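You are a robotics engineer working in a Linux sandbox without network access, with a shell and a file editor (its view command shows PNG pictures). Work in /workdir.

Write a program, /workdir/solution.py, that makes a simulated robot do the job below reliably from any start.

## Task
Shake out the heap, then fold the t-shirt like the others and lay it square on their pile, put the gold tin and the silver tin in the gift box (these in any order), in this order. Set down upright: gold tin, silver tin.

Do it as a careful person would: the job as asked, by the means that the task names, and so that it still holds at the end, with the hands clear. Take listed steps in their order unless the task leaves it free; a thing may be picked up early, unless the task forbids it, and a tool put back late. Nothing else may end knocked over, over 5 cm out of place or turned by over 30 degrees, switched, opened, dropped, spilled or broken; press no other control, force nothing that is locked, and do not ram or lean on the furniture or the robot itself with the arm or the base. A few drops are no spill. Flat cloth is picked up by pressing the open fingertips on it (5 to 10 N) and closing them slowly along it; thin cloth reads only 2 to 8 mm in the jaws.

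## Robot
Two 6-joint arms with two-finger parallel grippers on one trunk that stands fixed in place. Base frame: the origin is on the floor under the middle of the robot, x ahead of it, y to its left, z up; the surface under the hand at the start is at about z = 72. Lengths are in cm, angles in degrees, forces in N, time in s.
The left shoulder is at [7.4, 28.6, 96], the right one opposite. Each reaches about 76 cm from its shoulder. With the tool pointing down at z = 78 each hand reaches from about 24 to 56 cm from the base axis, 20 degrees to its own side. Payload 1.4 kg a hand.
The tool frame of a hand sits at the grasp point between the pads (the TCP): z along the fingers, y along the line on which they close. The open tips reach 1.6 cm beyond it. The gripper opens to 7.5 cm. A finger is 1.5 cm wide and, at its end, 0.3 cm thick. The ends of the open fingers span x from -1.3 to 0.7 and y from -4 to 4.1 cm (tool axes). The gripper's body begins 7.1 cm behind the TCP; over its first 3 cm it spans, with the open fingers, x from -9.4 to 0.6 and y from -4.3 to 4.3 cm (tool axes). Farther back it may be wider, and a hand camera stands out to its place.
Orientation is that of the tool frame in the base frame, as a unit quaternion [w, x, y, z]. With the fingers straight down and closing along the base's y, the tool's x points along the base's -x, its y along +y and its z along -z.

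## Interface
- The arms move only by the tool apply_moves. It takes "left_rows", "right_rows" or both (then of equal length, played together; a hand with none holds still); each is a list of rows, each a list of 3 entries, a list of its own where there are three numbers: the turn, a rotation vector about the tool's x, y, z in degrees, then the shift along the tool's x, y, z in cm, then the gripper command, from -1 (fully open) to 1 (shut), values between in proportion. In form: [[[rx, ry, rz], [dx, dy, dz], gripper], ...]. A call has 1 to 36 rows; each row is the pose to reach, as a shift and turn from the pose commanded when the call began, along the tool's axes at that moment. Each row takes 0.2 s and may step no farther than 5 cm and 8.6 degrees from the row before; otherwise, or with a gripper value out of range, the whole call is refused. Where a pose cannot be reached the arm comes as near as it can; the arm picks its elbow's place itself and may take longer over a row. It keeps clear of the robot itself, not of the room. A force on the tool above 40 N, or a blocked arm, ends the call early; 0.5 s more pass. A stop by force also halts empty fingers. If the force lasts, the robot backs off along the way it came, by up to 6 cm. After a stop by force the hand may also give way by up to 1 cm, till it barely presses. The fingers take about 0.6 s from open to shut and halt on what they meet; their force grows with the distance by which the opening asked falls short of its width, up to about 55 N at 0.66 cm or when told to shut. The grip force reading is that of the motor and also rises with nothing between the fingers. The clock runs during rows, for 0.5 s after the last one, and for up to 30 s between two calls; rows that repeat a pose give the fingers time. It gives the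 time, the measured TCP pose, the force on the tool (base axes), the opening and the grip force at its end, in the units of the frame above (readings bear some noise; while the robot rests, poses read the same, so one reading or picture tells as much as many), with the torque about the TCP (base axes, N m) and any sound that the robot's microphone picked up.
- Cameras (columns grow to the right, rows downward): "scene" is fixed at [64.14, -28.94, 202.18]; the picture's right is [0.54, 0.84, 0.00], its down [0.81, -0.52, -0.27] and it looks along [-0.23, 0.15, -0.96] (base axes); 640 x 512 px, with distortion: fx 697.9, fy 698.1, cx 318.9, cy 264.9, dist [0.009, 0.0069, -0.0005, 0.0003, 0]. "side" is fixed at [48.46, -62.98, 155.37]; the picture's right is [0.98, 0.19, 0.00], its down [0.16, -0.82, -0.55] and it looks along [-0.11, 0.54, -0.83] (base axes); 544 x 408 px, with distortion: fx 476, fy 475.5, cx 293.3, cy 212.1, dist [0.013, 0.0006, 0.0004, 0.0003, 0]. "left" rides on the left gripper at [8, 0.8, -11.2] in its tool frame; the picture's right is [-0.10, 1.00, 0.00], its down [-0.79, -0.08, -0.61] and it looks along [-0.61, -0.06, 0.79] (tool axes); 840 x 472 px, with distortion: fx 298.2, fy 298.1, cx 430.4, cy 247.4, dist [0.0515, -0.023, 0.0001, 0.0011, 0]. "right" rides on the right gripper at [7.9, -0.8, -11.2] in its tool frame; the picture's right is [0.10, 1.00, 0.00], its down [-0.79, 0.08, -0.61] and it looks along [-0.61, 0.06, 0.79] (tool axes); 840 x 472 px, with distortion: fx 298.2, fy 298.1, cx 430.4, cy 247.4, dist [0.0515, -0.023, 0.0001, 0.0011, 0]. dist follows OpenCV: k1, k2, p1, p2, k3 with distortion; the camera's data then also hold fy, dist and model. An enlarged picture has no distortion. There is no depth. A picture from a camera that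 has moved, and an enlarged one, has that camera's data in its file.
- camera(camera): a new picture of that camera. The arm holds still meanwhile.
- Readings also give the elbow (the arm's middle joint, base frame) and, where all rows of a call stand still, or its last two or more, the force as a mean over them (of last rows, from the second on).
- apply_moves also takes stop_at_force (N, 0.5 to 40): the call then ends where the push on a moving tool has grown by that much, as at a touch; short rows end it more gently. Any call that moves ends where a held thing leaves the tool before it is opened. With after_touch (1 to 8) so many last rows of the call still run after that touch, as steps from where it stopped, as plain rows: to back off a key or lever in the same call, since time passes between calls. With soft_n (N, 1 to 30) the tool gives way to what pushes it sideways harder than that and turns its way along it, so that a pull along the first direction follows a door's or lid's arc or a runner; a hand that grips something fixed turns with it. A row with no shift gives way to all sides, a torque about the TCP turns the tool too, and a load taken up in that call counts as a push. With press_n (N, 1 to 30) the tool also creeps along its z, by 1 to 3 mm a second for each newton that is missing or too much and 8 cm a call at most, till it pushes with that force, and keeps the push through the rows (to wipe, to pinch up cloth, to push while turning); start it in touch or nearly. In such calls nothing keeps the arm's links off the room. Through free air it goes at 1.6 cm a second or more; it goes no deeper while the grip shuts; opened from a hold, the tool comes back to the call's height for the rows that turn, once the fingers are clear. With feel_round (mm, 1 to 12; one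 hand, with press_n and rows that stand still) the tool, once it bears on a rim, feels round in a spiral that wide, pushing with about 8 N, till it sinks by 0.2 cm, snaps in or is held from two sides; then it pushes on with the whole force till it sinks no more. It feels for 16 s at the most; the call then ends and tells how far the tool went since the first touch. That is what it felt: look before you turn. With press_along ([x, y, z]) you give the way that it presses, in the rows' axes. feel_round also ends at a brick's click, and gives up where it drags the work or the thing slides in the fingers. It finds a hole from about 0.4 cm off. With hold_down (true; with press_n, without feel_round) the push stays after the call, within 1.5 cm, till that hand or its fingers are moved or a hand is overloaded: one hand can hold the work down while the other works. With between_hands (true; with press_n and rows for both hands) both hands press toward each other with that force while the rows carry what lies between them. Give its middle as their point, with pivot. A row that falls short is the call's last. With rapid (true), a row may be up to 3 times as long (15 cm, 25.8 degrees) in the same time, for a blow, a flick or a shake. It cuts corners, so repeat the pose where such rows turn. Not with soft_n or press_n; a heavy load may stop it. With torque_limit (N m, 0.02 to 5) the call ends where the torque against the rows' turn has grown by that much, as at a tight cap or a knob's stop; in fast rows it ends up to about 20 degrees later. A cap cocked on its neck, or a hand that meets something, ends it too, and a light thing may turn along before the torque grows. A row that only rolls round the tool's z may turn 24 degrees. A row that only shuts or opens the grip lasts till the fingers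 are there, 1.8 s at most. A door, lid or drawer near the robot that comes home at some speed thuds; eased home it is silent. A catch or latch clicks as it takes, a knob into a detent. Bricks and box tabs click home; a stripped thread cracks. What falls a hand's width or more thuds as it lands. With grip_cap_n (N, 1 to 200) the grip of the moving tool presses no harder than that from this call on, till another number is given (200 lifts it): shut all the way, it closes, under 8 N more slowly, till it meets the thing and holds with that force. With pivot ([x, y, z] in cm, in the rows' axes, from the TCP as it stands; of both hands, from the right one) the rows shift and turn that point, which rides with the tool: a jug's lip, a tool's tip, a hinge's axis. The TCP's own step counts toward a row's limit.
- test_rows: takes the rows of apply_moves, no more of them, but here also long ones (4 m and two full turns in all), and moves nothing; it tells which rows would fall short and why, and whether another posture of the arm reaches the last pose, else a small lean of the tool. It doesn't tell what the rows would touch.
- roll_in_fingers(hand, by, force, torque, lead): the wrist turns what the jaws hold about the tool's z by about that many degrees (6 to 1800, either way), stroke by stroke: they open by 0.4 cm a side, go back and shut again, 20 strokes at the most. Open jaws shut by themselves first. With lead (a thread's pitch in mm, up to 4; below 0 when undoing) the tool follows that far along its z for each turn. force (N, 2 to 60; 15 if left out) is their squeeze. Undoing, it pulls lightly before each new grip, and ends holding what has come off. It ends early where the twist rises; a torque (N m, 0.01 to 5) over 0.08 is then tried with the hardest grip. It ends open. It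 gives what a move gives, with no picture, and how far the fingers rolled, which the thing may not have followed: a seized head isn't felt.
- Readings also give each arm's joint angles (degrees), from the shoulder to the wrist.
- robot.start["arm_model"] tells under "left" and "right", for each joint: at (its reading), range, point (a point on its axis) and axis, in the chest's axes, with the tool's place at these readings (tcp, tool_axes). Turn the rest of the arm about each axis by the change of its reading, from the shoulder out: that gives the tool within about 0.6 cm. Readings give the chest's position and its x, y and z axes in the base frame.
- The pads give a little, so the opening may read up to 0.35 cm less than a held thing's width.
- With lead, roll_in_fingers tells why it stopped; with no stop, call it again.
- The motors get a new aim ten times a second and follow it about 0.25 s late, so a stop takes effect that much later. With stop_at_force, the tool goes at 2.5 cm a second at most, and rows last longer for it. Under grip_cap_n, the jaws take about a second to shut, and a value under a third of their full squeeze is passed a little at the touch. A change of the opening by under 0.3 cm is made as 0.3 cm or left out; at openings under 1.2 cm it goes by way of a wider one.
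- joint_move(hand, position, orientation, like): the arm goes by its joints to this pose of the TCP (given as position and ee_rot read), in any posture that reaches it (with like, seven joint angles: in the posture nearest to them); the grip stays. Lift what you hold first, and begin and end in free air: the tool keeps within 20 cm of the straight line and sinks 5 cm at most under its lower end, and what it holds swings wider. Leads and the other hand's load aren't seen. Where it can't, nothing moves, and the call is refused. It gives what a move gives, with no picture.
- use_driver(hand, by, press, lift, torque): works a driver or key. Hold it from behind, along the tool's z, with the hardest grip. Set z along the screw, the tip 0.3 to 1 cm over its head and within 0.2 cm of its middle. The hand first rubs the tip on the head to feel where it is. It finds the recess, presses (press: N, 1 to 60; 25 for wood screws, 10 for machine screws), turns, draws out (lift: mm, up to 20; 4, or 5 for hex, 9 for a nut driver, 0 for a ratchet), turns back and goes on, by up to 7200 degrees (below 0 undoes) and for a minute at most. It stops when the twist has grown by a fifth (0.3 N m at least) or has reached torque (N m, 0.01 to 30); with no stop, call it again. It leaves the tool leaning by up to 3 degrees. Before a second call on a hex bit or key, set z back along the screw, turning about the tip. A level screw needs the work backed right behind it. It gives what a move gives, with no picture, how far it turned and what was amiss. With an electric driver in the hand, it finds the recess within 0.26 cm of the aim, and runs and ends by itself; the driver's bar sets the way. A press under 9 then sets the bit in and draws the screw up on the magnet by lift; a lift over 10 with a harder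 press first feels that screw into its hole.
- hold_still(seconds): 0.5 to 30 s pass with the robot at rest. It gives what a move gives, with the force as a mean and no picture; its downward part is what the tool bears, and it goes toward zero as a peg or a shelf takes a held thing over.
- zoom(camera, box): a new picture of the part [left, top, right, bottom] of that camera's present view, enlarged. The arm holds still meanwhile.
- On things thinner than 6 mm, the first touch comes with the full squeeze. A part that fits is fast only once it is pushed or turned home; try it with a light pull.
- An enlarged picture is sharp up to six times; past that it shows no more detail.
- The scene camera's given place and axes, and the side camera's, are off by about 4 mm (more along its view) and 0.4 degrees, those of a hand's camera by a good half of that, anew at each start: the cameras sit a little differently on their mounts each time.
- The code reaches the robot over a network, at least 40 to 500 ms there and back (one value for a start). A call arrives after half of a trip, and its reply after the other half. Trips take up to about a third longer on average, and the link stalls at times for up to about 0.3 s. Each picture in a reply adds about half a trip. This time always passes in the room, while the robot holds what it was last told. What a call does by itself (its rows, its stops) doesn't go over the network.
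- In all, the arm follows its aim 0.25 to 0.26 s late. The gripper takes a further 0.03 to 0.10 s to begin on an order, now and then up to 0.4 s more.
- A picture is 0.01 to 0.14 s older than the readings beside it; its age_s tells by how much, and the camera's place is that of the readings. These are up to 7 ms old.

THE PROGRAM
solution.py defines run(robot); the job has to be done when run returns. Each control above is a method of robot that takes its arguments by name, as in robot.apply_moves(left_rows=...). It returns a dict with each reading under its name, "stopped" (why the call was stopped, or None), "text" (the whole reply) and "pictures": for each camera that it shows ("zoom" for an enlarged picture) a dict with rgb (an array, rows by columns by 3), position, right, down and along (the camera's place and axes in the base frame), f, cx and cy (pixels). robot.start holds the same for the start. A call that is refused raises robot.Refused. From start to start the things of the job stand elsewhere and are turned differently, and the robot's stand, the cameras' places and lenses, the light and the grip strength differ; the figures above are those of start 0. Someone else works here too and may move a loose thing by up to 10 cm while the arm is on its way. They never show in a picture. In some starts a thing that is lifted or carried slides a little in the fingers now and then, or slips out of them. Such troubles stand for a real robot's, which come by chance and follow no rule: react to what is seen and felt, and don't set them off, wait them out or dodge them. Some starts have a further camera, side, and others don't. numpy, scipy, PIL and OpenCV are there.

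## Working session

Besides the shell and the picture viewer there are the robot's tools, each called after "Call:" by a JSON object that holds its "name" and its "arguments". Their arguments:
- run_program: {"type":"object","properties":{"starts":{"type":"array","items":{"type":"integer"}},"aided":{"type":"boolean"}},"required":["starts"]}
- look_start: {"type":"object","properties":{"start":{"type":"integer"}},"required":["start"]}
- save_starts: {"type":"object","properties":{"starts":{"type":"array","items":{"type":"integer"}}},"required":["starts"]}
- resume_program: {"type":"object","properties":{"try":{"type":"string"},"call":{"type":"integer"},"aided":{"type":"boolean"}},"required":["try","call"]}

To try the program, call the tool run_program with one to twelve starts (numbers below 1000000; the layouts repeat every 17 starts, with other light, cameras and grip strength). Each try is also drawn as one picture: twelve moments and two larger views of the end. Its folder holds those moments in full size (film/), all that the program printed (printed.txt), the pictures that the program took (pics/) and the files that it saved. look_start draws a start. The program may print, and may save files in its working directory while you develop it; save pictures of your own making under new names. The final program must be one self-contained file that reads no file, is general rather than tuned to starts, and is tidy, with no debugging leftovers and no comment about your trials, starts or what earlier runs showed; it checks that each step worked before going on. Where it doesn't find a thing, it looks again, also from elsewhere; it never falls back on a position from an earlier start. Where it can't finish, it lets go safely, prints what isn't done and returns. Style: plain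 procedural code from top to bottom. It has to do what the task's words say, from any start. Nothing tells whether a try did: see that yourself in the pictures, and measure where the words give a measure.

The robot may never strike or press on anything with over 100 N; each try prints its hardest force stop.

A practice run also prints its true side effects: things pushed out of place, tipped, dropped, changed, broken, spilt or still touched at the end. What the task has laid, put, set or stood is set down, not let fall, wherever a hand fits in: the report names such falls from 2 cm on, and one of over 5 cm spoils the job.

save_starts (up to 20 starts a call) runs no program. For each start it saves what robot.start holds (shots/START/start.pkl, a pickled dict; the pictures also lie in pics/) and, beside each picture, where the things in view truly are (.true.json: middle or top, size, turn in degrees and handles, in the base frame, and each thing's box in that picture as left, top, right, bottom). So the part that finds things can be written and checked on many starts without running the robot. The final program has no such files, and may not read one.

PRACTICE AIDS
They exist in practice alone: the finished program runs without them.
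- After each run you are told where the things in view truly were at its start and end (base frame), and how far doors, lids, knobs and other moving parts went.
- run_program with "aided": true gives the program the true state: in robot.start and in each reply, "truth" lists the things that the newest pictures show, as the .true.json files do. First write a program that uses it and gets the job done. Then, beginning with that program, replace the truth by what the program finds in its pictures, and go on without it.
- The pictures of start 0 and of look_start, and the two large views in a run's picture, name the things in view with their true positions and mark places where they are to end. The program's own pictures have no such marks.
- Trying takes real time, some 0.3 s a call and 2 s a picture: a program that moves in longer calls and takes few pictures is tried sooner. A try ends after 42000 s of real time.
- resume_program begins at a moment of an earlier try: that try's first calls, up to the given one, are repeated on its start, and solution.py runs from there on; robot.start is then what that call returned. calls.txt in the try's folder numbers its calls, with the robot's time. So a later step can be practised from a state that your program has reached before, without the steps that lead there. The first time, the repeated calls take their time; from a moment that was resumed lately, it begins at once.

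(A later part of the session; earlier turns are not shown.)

Call:
{"name": "run_program", "arguments": {"starts": [117,119,120,121,122,124], "aided": true}}

```text
start 117: the program ran to its end; ended at 55 s after 32 calls; force stops 0; side effects: silver gift tin was dropped, not set down; silver tin was let fall 6 cm into its place; picture: runs/063_start117/film.png
truly, at the start (base frame, cm): teal promo t-shirt middle [52.7, -37.9, 75.6], its own corners (two of the hem, then the upper outer ends) [[53.1, -30.6, 72.3], [54.8, -39.1, 74.0], [42.6, -39.5, 72.1], [60.4, -32.5, 72.1]], the middle of its top edge [47.9, -47.2, 72.3], 16% lying open; gold tin middle [36.6, 6.2, 75.3], turned -90.0 degrees; gift box top [50.1, 2.5, 72.8], turned -90.0 degrees; silver tin middle [36.6, -1.2, 75.3], turned -90.0 degrees; gift tray middle [44.1, 2.5, 72.5], turned -90.0 degrees; barcode reader clear key middle [36.6, 28.8, 76.3], slid to -0.0 (shut 0.0, open 0.2); gift box middle [50.1, 2.5, 74.9], turned -90.0 degrees; barcode reader power key middle [38.0, 31.2, 76.3], slid to -0.0 (shut 0.0, open 0.2); barcode reader middle [39.0, 29.0, 74.2], turned -30.0 degrees
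truly, at the end (base frame, cm): teal promo t-shirt middle [52.7, -37.9, 75.6], its own corners (two of the hem, then the upper outer ends) [[53.1, -30.6, 72.3], [54.8, -39.1, 74.0], [42.6, -39.5, 72.1], [60.4, -32.5, 72.1]], the middle of its top edge [47.9, -47.2, 72.3], 16% lying open; gold tin middle [33.8, 6.7, 75.3], turned -86.0 degrees; gift box top [50.1, 2.5, 72.8], turned -90.0 degrees; silver tin middle [47.3, 1.2, 74.8], turned -83.0 degrees; barcode reader power key middle [38.0, 31.2, 76.3], slid to -0.0 (shut 0.0, open 0.2); barcode reader clear key middle [36.6, 28.8, 76.3], slid to -0.0 (shut 0.0, open 0.2); barcode reader middle [39.0, 29.0, 74.2], turned -30.0 degrees; folded teal t-shirt middle [48.2, -73.9, 77.8], turned -92.0 degrees; folded teal t-shirt middle [48.6, -73.4, 75.7], turned -90.0 degrees; strawberry wafer pack middle [57.0, 43.5, 73.1], turned -86.0 degrees; folded teal t-shirt middle [48.0, -74.2, 73.6], turned -93.0 degrees; t-shirt board middle [48.1, -73.9, 72.3], turned -92.0 degrees
truly, parts that move: barcode reader clear key slides from 0 (shut) to 2 (open) mm: -0 at the start, -0 to -0 on the way, -0 at the end; barcode reader power key slides from 0 (shut) to 2 (open) mm: -0 at the start, -0 to -0 on the way, -0 at the end

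start 119: the program ran to its end; ended at 61 s after 33 calls; force stops 0; side effects: gold gift tin was dropped, not set down; gold tin was let fall 6 cm into its place; picture: runs/063_start119/film.png
truly, at the start (base frame, cm): teal promo t-shirt middle [53.8, -41.2, 75.5], its own corners (two of the hem, then the upper outer ends) [[59.9, -38.7, 72.1], [54.8, -43.4, 72.1], [43.0, -40.1, 72.1], [51.4, -37.2, 72.1]], the middle of its top edge [52.3, -39.0, 79.7], 17% lying open; gold tin middle [42.5, 0.9, 75.3], turned -113.0 degrees; gift box top [53.4, -7.9, 72.8], turned -113.0 degrees; silver tin middle [39.6, -5.9, 75.3], turned -113.0 degrees; barcode reader clear key middle [36.6, 23.8, 76.3], slid to -0.0 (shut 0.0, open 0.2); barcode reader power key middle [38.0, 26.2, 76.3], slid to -0.0 (shut 0.0, open 0.2); barcode reader middle [39.0, 24.0, 74.2], turned -30.0 degrees; gift tray middle [47.9, -5.5, 72.5], turned -113.0 degrees; gift box middle [53.4, -7.9, 74.9], turned -113.0 degrees
truly, at the end (base frame, cm): teal promo t-shirt middle [53.8, -41.2, 75.5], its own corners (two of the hem, then the upper outer ends) [[59.9, -38.7, 72.1], [54.8, -43.4, 72.1], [43.0, -40.1, 72.1], [51.4, -37.2, 72.1]], the middle of its top edge [52.3, -39.0, 79.7], 17% lying open; gold tin middle [40.0, 1.2, 74.4], turned -120.0 degrees; gift box top [53.4, -7.9, 72.8], turned -113.0 degrees; silver tin middle [42.5, -5.3, 75.3], turned -115.0 degrees; barcode reader power key middle [38.0, 26.2, 76.3], slid to -0.0 (shut 0.0, open 0.2); barcode reader clear key middle [36.6, 23.8, 76.3], slid to -0.0 (shut 0.0, open 0.2); barcode reader middle [39.0, 24.0, 74.2], turned -30.0 degrees; strawberry wafer pack middle [57.0, 38.5, 73.1], turned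 -86.0 degrees; folded teal t-shirt middle [48.2, -83.3, 77.8], turned -90.0 degrees
truly, parts that move: barcode reader clear key slides from 0 (shut) to 2 (open) mm: -0 at the start, -0 to -0 on the way, -0 at the end; barcode reader power key slides from 0 (shut) to 2 (open) mm: -0 at the start, -0 to -0 on the way, -0 at the end

start 120: the program ran to its end; ended at 56 s after 34 calls; force stops 0; side effects: gold gift tin was dropped, not set down; silver gift tin was dropped, not set down; gold tin was let fall 6 cm into its place; silver tin was let fall 7 cm into its place; picture: runs/063_start120/film.png
truly, at the start (base frame, cm): teal promo t-shirt middle [45.2, -38.9, 75.5], its own corners (two of the hem, then the upper outer ends) [[39.1, -41.4, 72.1], [44.2, -36.6, 72.1], [56.0, -39.9, 72.1], [47.5, -42.8, 72.1]], the middle of its top edge [46.7, -41.1, 79.6], 17% lying open; gold tin middle [34.0, 5.5, 75.3], turned -102.0 degrees; gift box top [46.5, -1.0, 72.8], turned -102.0 degrees; silver tin middle [32.5, -1.8, 75.3], turned -102.0 degrees; barcode reader power key middle [33.0, 31.2, 76.3], slid to -0.0 (shut 0.0, open 0.2); barcode reader clear key middle [31.6, 28.8, 76.3], slid to -0.0 (shut 0.0, open 0.2); barcode reader middle [34.0, 29.0, 74.2], turned -30.0 degrees; strawberry wafer pack middle [52.0, 43.5, 73.1], turned -86.0 degrees; gift box middle [46.5, -1.0, 74.9], turned -102.0 degrees; gift tray middle [40.6, 0.3, 72.5], turned -102.0 degrees
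truly, at the end (base frame, cm): teal promo t-shirt middle [45.2, -38.9, 75.5], its own corners (two of the hem, then the upper outer ends) [[39.1, -41.4, 72.1], [44.2, -36.6, 72.1], [56.0, -39.9, 72.1], [47.5, -42.8, 72.1]], the middle of its top edge [46.7, -41.1, 79.6], 17% lying open; gold tin middle [43.8, -2.5, 74.8], turned -46.0 degrees; gift box top [46.5, -1.0, 72.8], turned -102.0 degrees; silver tin middle [38.1, -13.5, 74.0], turned -127.0 degrees; barcode reader power key middle [33.0, 31.2, 76.3], slid to -0.0 (shut 0.0, open 0.2); barcode reader clear key middle [31.6, 28.8, 76.3], slid to -0.0 (shut 0.0, open 0.2); barcode reader middle [34.0, 29.0, 74.2], turned -30.0 degrees; folded teal t-shirt middle [45.2, -72.7, 77.8], turned -89.0 degrees; strawberry wafer pack middle [52.0, 43.5, 73.1], turned -86.0 degrees; folded teal t-shirt middle [45.9, -72.1, 75.7], turned -88.0 degrees; folded teal t-shirt middle [45.0, -72.9, 73.6], turned -91.0 degrees; t-shirt board middle [45.2, -72.8, 72.3], turned -89.0 degrees
truly, parts that move: barcode reader power key slides from 0 (shut) to 2 (open) mm: -0 at the start, -0 to -0 on the way, -0 at the end; barcode reader clear key slides from 0 (shut) to 2 (open) mm: -0 at the start, -0 to -0 on the way, -0 at the end

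start 121: the program ran to its end; ended at 69 s after 34 calls; force stops 0; side effects: silver gift tin was dropped, not set down; gold gift tin was dropped, not set down; gold tin was let fall 8 cm into its place; picture: runs/063_start121/film.png
truly, at the start (base frame, cm): teal promo t-shirt middle [46.3, -32.1, 75.6], its own corners (two of the hem, then the upper outer ends) [[45.9, -39.5, 72.2], [44.2, -30.9, 74.0], [56.4, -30.6, 72.1], [38.6, -37.5, 72.1]], the middle of its top edge [51.1, -22.8, 72.3], 17% lying open; gold tin middle [34.3, 10.2, 75.3], turned -102.0 degrees; gift box top [46.7, 3.7, 72.8], turned -102.0 degrees; silver tin middle [32.7, 3.0, 75.3], turned -102.0 degrees; gift tray middle [40.9, 5.0, 72.5], turned -102.0 degrees; barcode reader clear key middle [31.6, 33.8, 76.3], slid to -0.0 (shut 0.0, open 0.2); gift box middle [46.7, 3.7, 74.9], turned -102.0 degrees; barcode reader power key middle [33.0, 36.2, 76.3], slid to -0.0 (shut 0.0, open 0.2); barcode reader middle [34.0, 34.0, 74.2], turned -30.0 degrees
truly, at the end (base frame, cm): teal promo t-shirt middle [46.3, -32.1, 75.6], its own corners (two of the hem, then the upper outer ends) [[45.9, -39.5, 72.2], [44.2, -30.9, 74.0], [56.4, -30.6, 72.1], [38.6, -37.5, 72.1]], the middle of its top edge [51.1, -22.8, 72.3], 17% lying open; gold tin middle [45.6, 3.0, 74.8], turned -12.0 degrees; gift box top [46.7, 3.7, 72.8], turned -102.0 degrees; silver tin middle [37.2, 0.7, 74.8], turned 172.0 degrees; barcode reader power key middle [33.0, 36.2, 76.3], slid to -0.0 (shut 0.0, open 0.2); barcode reader clear key middle [31.6, 33.8, 76.3], slid to -0.0 (shut 0.0, open 0.2); barcode reader middle [34.0, 34.0, 74.2], turned -30.0 degrees; folded teal t-shirt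 middle [46.0, -60.1, 77.8], turned -111.0 degrees; folded teal t-shirt middle [46.5, -59.9, 75.7], turned -110.0 degrees; folded teal t-shirt middle [45.8, -60.1, 73.6], turned -113.0 degrees; t-shirt board middle [46.0, -60.2, 72.3], turned -111.0 degrees; strawberry wafer pack middle [52.0, 48.5, 73.1], turned -86.0 degrees
truly, parts that move: barcode reader clear key slides from 0 (shut) to 2 (open) mm: -0 at the start, -0 to -0 on the way, -0 at the end; barcode reader power key slides from 0 (shut) to 2 (open) mm: -0 at the start, -0 to -0 on the way, -0 at the end

start 122: the program ran to its end; ended at 64 s after 34 calls; force stops 0; side effects: gold gift tin was dropped, not set down; silver gift tin was dropped, not set down; gold tin was let fall 6 cm into its place; silver tin was let fall 8 cm into its place; picture: runs/063_start122/film.png
truly, at the start (base frame, cm): teal promo t-shirt middle [45.2, -33.9, 75.5], its own corners (two of the hem, then the upper outer ends) [[39.1, -36.4, 72.1], [44.2, -31.6, 72.1], [56.0, -34.9, 72.1], [47.5, -37.8, 72.1]], the middle of its top edge [46.7, -36.1, 79.6], 17% lying open; gold tin middle [33.2, 9.6, 75.3], turned -88.0 degrees; gift box top [46.8, 6.4, 72.8], turned -88.0 degrees; silver tin middle [33.4, 2.2, 75.3], turned -88.0 degrees; gift tray middle [40.8, 6.2, 72.5], turned -88.0 degrees; gift box middle [46.8, 6.4, 74.9], turned -88.0 degrees; barcode reader clear key middle [31.6, 33.8, 76.3], slid to -0.0 (shut 0.0, open 0.2); barcode reader middle [34.0, 34.0, 74.2], turned -30.0 degrees; barcode reader power key middle [33.0, 36.2, 76.3], slid to -0.0 (shut 0.0, open 0.2)
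truly, at the end (base frame, cm): teal promo t-shirt middle [45.2, -33.9, 75.5], its own corners (two of the hem, then the upper outer ends) [[39.1, -36.4, 72.1], [44.2, -31.6, 72.1], [56.0, -34.9, 72.1], [47.5, -37.8, 72.1]], the middle of its top edge [46.7, -36.1, 79.6], 17% lying open; gold tin middle [34.9, -5.7, 74.0], turned -44.0 degrees; gift box top [46.8, 6.4, 72.8], turned -88.0 degrees; silver tin middle [40.9, -14.4, 74.0], turned 84.0 degrees; barcode reader power key middle [33.0, 36.2, 76.3], slid to -0.0 (shut 0.0, open 0.2); barcode reader clear key middle [31.6, 33.8, 76.3], slid to -0.0 (shut 0.0, open 0.2); barcode reader middle [34.0, 34.0, 74.2], turned -30.0 degrees; folded teal t-shirt middle [41.5, -69.0, 77.8], turned -98.0 degrees; folded teal t-shirt middle [42.0, -69.1, 75.7], turned -97.0 degrees; folded teal t-shirt middle [41.4, -69.8, 73.6], turned -100.0 degrees; t-shirt board middle [41.5, -69.1, 72.3], turned -98.0 degrees; strawberry wafer pack middle [52.0, 48.5, 73.1], turned -86.0 degrees
truly, parts that move: barcode reader clear key slides from 0 (shut) to 2 (open) mm: -0 at the start, -0 to -0 on the way, -0 at the end; barcode reader power key slides from 0 (shut) to 2 (open) mm: -0 at the start, -0 to -0 on the way, -0 at the end

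start 124: the program ran to its end; ended at 56 s after 33 calls; force stops 0; side effects: gold gift tin was dropped, not set down; gold tin was let fall 7 cm into its place; picture: runs/063_start124/film.png
truly, at the start (base frame, cm): teal promo t-shirt middle [50.2, -28.9, 75.5], its own corners (two of the hem, then the upper outer ends) [[44.1, -31.4, 72.1], [49.2, -26.6, 72.1], [61.0, -29.9, 72.1], [52.5, -32.8, 72.1]], the middle of its top edge [51.7, -31.1, 79.6], 17% lying open; gold tin middle [39.6, 11.5, 75.3], turned -79.0 degrees; gift box top [53.5, 10.4, 72.8], turned -79.0 degrees; silver tin middle [41.0, 4.3, 75.3], turned -79.0 degrees; barcode reader clear key middle [36.6, 38.8, 76.3], slid to -0.0 (shut 0.0, open 0.2); barcode reader power key middle [38.0, 41.2, 76.3], slid to -0.0 (shut 0.0, open 0.2); barcode reader middle [39.0, 39.0, 74.2], turned -30.0 degrees; strawberry wafer pack middle [57.0, 53.5, 73.1], turned -86.0 degrees; gift tray middle [47.6, 9.3, 72.5], turned -79.0 degrees; gift box middle [53.5, 10.4, 74.9], turned -79.0 degrees
truly, at the end (base frame, cm): teal promo t-shirt middle [50.2, -28.9, 75.5], its own corners (two of the hem, then the upper outer ends) [[44.1, -31.4, 72.1], [49.2, -26.6, 72.1], [61.0, -29.9, 72.1], [52.5, -32.8, 72.1]], the middle of its top edge [51.7, -31.1, 79.6], 17% lying open; gold tin middle [47.4, -9.5, 74.0], turned 9.0 degrees; gift box top [53.5, 10.4, 72.8], turned -79.0 degrees; silver tin middle [41.4, -3.2, 74.0], turned 3.0 degrees; barcode reader clear key middle [36.6, 38.8, 76.3], slid to -0.0 (shut 0.0, open 0.2); barcode reader power key middle [38.0, 41.2, 76.3], slid to -0.0 (shut 0.0, open 0.2); barcode reader middle [39.0, 39.0, 74.2], turned -30.0 degrees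; folded teal t-shirt middle [52.3, -65.0, 77.8], turned -70.0 degrees; folded teal t-shirt middle [52.7, -64.3, 75.7], turned -69.0 degrees; folded teal t-shirt middle [52.4, -64.8, 73.6], turned -71.0 degrees; t-shirt board middle [52.3, -65.0, 72.3], turned -70.0 degrees; strawberry wafer pack middle [57.0, 53.5, 73.1], turned -86.0 degrees
truly, parts that move: barcode reader clear key slides from 0 (shut) to 2 (open) mm: -0 at the start, -0 to -0 on the way, -0 at the end; barcode reader power key slides from 0 (shut) to 2 (open) mm: -0 at the start, -0 to -0 on the way, -0 at the end
```

```bash
cd /workdir && cat mk.sh && wc -l src/*.py && cat src/c_things.py
```

```text
#!/bin/bash
cat src/[a-f]_*.py src/x_debug.py "$@" > solution.py && python3 -m py_compile solution.py
  280 src/a_motion.py
  297 src/b_vision.py
  284 src/c_things.py
  561 src/d_cloth.py
  238 src/e_pile.py
   56 src/f_main.py
   10 src/t1.py
   34 src/t2.py
   19 src/t3.py
   14 src/t4.py
   63 src/t5.py
   16 src/t6.py
   14 src/t7.py
   28 src/t8.py
   99 src/x_debug.py
 2013 total


# ------------------------------------------------------------------ survey

def look_at(robot, hand, spot, height=29):
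    """A picture from a hand that stands back from the spot, so that its fingers don't hide it."""
    bearing = outward(hand, spot)
    out = np.clip(distance(spot, (6, 30 * SIDE[hand])) - 0.6 * height, 26, 50)
    pose = at(hand, (*(np.array([6, 30 * SIDE[hand]]) + out * unit(bearing)), TABLE + height), bearing, 20, 0, 7.5)
    move(robot, {hand: here(hand, (0, 0, max(0, 88 - position(hand)[2])))}, {hand: pose})
    return snap(robot, hand)


def locate_tray(robot, expected=None):
    """The tray's middle and the direction from its tins to its box."""
    spot = expected[0] - 9 * unit(expected[1]) if expected else (45, 0)
    angles = expected[1] + np.arange(-40, 41, 5) if expected else range(-90, 90, 5)
    for camera in ('scene', 'left', 'right'):
        picture = snap(robot, camera) if camera == 'scene' else look_at(robot, camera, spot)
        guess = find_box(picture) or expected
        tray = guess and find_tray(picture, guess[0], 12, angles, 0.45 if camera == 'scene' else 0.3)
        if camera in HANDS:
            park(robot, camera)
        if tray:
            return tray
    raise Failed('the tray was not found')


def locate_pile(robot):
    for bearing in (-45, -15, -80, -115):
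        picture = look_at(robot, 'right', (6, -30) + 52 * unit(bearing))
        rough = find_pile(picture)
        pile = rough and find_pile(look_at(robot, 'right', rough[0]))
        if pile:
            return pile[:2]
    raise Failed('the pile was not found')


def things_in(picture):
    """The dark or coloured things on the table to the left of the tray."""
    view = top_view(picture, TABLE + 1.5)
    striking = ((view.mean(-1) < 0.42) | (view.min(-1) < 0.6 * view.max(-1))) & ~cloth_colour(view)
    table = MAP @ unit(place['slant']) > place['edge'] + 2
    beside = MAP_Y > MAP_Y[depth_in(MAP, *place['tray'][:2], TRAY_SIZE) > 0].max() + 4
    return morph(striking, cv2.MORPH_OPEN, 0.75) & table & beside


def survey(robot):
    """Finds the tray, the table's edge and what else stands in the way."""
    def smeared(mask, along_x, along_y):
        return cv2.dilate(np.uint8(mask), np.ones((2 * along_x * PIXELS + 1, 2 * along_y * PIXELS + 1))) > 0

    place['cameras'] = list(robot.start['pictures'])
    park(robot, *HANDS)
    tray = place['tray'] = locate_tray(robot)
    place['tray home'] = rim_of((tray[0], max(tray[1], -9)))
    picture = snap(robot, 'scene')
    place['slant'], place['edge'] = find_edge(top_view(picture, TABLE), tray)
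    things = things_in(picture)
    # A hand's camera adds what glare or the picture's border hides, but it may be some cm off along its view.
    more = things_in(look_at(robot, 'left', (36, 26), 36))
    things |= smeared(morph(more & ~smeared(things, 7, 2), cv2.MORPH_OPEN, 0.75), 5, 0)
    place['things'] = MAP[::3, ::3][things[::3, ::3]]
    dump('survey', top_view(picture, TABLE + 1.5), [things])
    park(robot, 'left')


# -------------------------------------------------------------------- tray

RIM = (0.2 - TRAY_SIZE[0] / 2, 0)
rim_errors = {}  # places of the rim, and how far from them the left hand's own view showed it


def rim_of(tray):
    """The place on the near rim where the tray is held, and the tray's direction."""
    return np.array([*(tray[0] + turned(RIM, tray[1])), tray[1]])


def tray_passes(start, end, room):
    """Whether the tray clears the other things while its rim goes straight from start to end."""
    return not any((depth_in(place['things'], rim[:2] - turned(RIM, rim[2]), rim[2], TRAY_SIZE) > -room).any()
                   for rim in np.linspace(start, end, 9)[1:])


def tray_route(start, end):
    """The rim's way round the other things: short, with one bend, and not far out from the left arm."""
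    def effort(bend):
        return distance(start, bend) + distance(bend, end) + 3 * max(distance(bend, (6, 30)) - 50, 0)

    low, high = np.minimum(start, end), np.maximum(start, end)
    bends = [np.array([x, y, 0]) for x in np.linspace(low[0], high[0], 14) for y in np.linspace(low[1], high[1], 14)]
    for room in (1.5, 0.5):
        for bend in [(start + end) / 2] + sorted(bends, key=effort):
            if tray_passes(start, bend, room) and tray_passes(bend, end, room):
                return [bend, end]
    return None


def tray_parking():
    """A free place for the tray's rim, far out to the left of the place where the shirt is folded."""
    spots = [np.array([x, y, 0]) for x in np.arange(40, 63, 1.5) for y in np.arange(8, 27, 1.5)
             if distance((x, y), (6, 30)) < 56]
    for spot in sorted(spots, key=lambda spot: -spot[1] - 0.25 * spot[0]):
        if tray_passes(spot, spot, 2.5) and tray_route(rim_of(place['tray']), spot):
            return spot
    raise Failed('there is no free place for the tray')


def on_rim(rim, lift=0, opening=None):
    tilt = np.interp(rim[0], (20, 28), (-16, 0))
    pose = np.array([*rim[:2], TABLE + 3, max(rim[2], -9), tilt, -90, np.nan if opening is None else opening])
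    return tips_on(with_reach('left', pose, 9), TRAY_FLOOR + lift)


def as_read(rim):
    """The rim's place in the left hand's own readings, from the errors that were seen near it."""
    weights = 1 / (distance(list(rim_errors), rim) ** 2 + 16)
    return rim + weights @ list(rim_errors.values()) / (weights.sum() + 1 / 900)


def grip_rim(robot, rim):
    """Feels for the rim and holds it so lightly that the tray can't tip up; gives the floor's height as read, or None."""
    for deeper in (0, 1.5, -1.5):
        spot = rim + (*deeper * unit(rim[2]), 0)
        move(robot, {'left': on_rim(spot, 7, 3), 'rows': 3}, {'left': on_rim(spot, 2.5, 3)}, step=2.5)
        level = touch_down(robot, 'left', on_rim(spot, 0, 3))
        play(robot, plan([{'left': on_rim(spot, level - 0.3, 0), 'rows': 7}, {'rows': 3},
                          {'left': on_rim(spot, level + 0.9), 'rows': 2}], 1, 4), grip_cap_n=16)
        if 0.1 < gap('left') < 0.9:
            return level
        move(robot, {'left': here('left', (0, 0, 7))}, grip_cap_n=200)
    return None


def drag_tray(robot, rim, goal):
    level = grip_rim(robot, rim)
    if level is None:
        return
    route = tray_route(rim_of(place['tray']), goal) or [goal]
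    if move(robot, *({'left': on_rim(as_read(bend), level + 0.8)} for bend in route), step=1.1, turn=3):
        move(robot, {'left': on_rim(as_read(goal), level + 0.2), 'rows': 3})
    angle = yaw_of('left') + 90
    place['tray'] = position('left')[:2] - turned(RIM, angle), angle
    move(robot, {'left': here('left', opening=2 * (gap('left') > 0.1)), 'rows': 3}, grip_cap_n=200)
    move(robot, {'left': here('left', (0, 0, 10))}, step=2.5)


def sight_rim(robot, start):
    """Where the left hand sees the rim from close above it, or None."""
    rim, reach = start, 12
    for _ in range(3):
        move(robot, {'left': on_rim(rim, 14, 7.5)}, {'left': on_rim(rim, 7.5, 7.5)})
        seen = find_tray(snap(robot, 'left'), rim[:2] - turned(RIM, rim[2]), reach, rim[2] + reach * np.linspace(-3, 3, 15))
        if not seen:
            rim = rim - (4, 0, 0)
        elif distance(rim_of(seen), rim) < 3:
            return rim_of(seen)
        else:
            rim, reach = rim_of(seen), 3
    return None


def slide_tray(robot, goal, leeway):
    """A large difference between the cameras means that the tray has just been moved, unless it shows twice."""
    error = np.zeros(3)
    for _ in range(10):
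        start = rim_of(place['tray'])
        if distance(place['tray'][0], goal[:2] - turned(RIM, goal[2])) < leeway and abs(start[2] - goal[2]) < 12:
            return
        rim = sight_rim(robot, start)
        if rim is not None:
            error, earlier = (rim - start) * (1, 1, 0), error
            if min(distance(rim, start), distance(error, earlier)) < 3:
                rim_errors[tuple(start)] = np.minimum(error, (0.5, 9, 0))
                drag_tray(robot, rim, goal)
        park(robot, 'left')
        place['tray'] = locate_tray(robot, place['tray'])
        log('tray', place['tray'], goal)
    raise Failed('the tray did not get to its place')


def clear_table(robot):
    """Slides the tray aside, which leaves room for the shirt between the arms."""
    slide_tray(robot, tray_parking(), 4.5)
    things = place['things'][place['things'][:, 0] < 68]
    place['limit'] = things[:, 1].min(initial=place['tray'][0][1] - TRAY_SIZE[1] / 2)
    place['middle'] = np.clip(place['limit'] - 28, -17, -10)
    place['free'] = ((MAP_X > max(place['edge'] + 1, 23)) & (MAP_Y < place['middle'] + 28)
                     & (depth_in(MAP, *place['tray'][:2], TRAY_SIZE) < -1))


# -------------------------------------------------------------------- tins

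def locate_tin(robot, kind):
    centre = place['tray'][0]
    for camera in ('scene', 'left', 'right'):
        picture = snap(robot, camera) if camera == 'scene' else look_at(robot, camera, centre)
        tin, box = find_tin(picture, kind, centre, 22)[0], find_box(picture)
        if camera in HANDS:
            park(robot, camera)
        if tin is not None and box:
            return tin, box, find_tin(picture, 'silver' if kind == 'gold' else 'gold', centre, 22)[0]
    raise Failed('the %s tin was not found' % kind)


def in_box(tin, box):
    return tin is not None and depth_in(tin, *box[:2], BOX_SIZE) > 1


def grip_bearings(hand, tin, box, other):
    """Bearings, first those at which the open fingers pass farthest from the box's walls and the other tin."""
    def room(bearing):
        fingers = tin + turned([(0, 3.8), (0, -3.8), (1.5, 3.8), (1.5, -3.8)], bearing)
        from_tin = 9 if other is None else distance(fingers, other).min() - TIN_RADIUS
        return min(2.5, from_tin, *depth_in(fingers, *box[:2], BOX_SIZE) * (1 if in_box(tin, box) else -1))

    straight = outward(hand, tin)
    return sorted(straight + np.arange(-100, 101, 10), key=lambda bearing: abs(bearing - straight) / 80 - room(bearing))


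def take_tin(robot, hand, kind, tin, box, other, tilt):
    """Grips the standing tin, the lower the more the fingers lean; False at a miss."""
    grip = (BOX_FLOOR if in_box(tin, box) else TRAY_FLOOR) + TIN_HEIGHT - np.interp(tilt, (0, 20), (1.1, 1.8))

    def pose(spot, up, yaw, opening=np.nan):
        return np.array([*spot, grip + up, yaw, tilt, 0, opening])

    bearings = [b for b in grip_bearings(hand, tin, box, other) if joint_margin(hand, pose(tin, 5, b)) > 6]
    bearing = next((b for b in bearings if reaches(robot, hand, pose(tin - (0.5, 0), -0.5, b))), outward(hand, tin))
    move(robot, {hand: pose(tin, 12, bearing, 7.5)}, {hand: pose(tin, 5.5, bearing)})
    seen = find_tin(snap(robot, hand), kind, tin, 3.5)[0]
    if seen is None:
        return False
    move(robot, {hand: pose(seen, 4.5, bearing, 6 if in_box(tin, box) else 6.8)}, {hand: pose(seen, 0, bearing)}, step=2)
    if np.linalg.norm(position(hand) - (*seen, grip)) < 1.3:
        move(robot, {hand: here(hand, opening=0), 'rows': 5}, grip_cap_n=25)
    return holds_tin(hand)


def holds_tin(hand):
    return abs(gap(hand) - 2 * TIN_RADIUS) < 0.7


def leave_tin(robot, hand):
    move(robot, {hand: here(hand, opening=np.clip(gap(hand) + 1.4, 5.4, 7.5))}, grip_cap_n=200)
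    move(robot, {hand: here(hand, (0, 0, 8))}, step=2.5)
    park(robot, hand)


def carry_tin(robot, kind, tin, box, other):
    """Takes the tin and sets it down in the free half of the box; False if it was missed or lost on the way."""
    hand = min(HANDS, key=lambda hand: distance(box[0], (6, 30 * SIDE[hand])))
    if max(distance(spot, (6, 30 * SIDE[hand])) for spot in (tin, box[0])) > 64:
        raise Failed('the tin or the box is out of reach')
    bearing = outward(hand, box[0])
    offset = 7 / (1.6 + abs(unit(bearing - box[1])).max()) * unit(bearing)
    if in_box(other, box):
        offset = max((offset, -offset), key=lambda offset: distance(box[0] + offset, other))
    tilt = max(np.interp(tin[0], (30, 38), (0, 15)), *(at(hand, (*spot, 84))[TILT] for spot in (tin, box[0] + offset)))
    placed = take_tin(robot, hand, kind, tin, box, other, tilt)
    level = position(hand)[2] + (0 if in_box(tin, box) else BOX_FLOOR - TRAY_FLOOR)

    def over_box(up):
        return {hand: np.array([*(box[0] + offset), level + up, bearing, tilt, 0, np.nan])}

    placed = placed and move(robot, {hand: here(hand, (0, 0, 7))}, over_box(6.6), step=2.5)
    if placed:
        box = find_box(snap(robot, hand), box[0]) or box
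        move(robot, over_box(6.1))
        if holds_tin(hand):
            move(robot, over_box(0), {hand: pressing(hand, over_box(0)[hand], 2)}, step=1.5)
        placed = holds_tin(hand) and position(hand)[2] < level + 1.8
    leave_tin(robot, hand)
    return placed


def put_tin_in_box(robot, kind):
    placed = False
    for _ in range(6):
        tin, box, other = locate_tin(robot, kind)
        if placed and in_box(tin, box):
            return
        placed = carry_tin(robot, kind, tin, box, other)
    raise Failed('the %s tin was not set down in the box' % kind)
```

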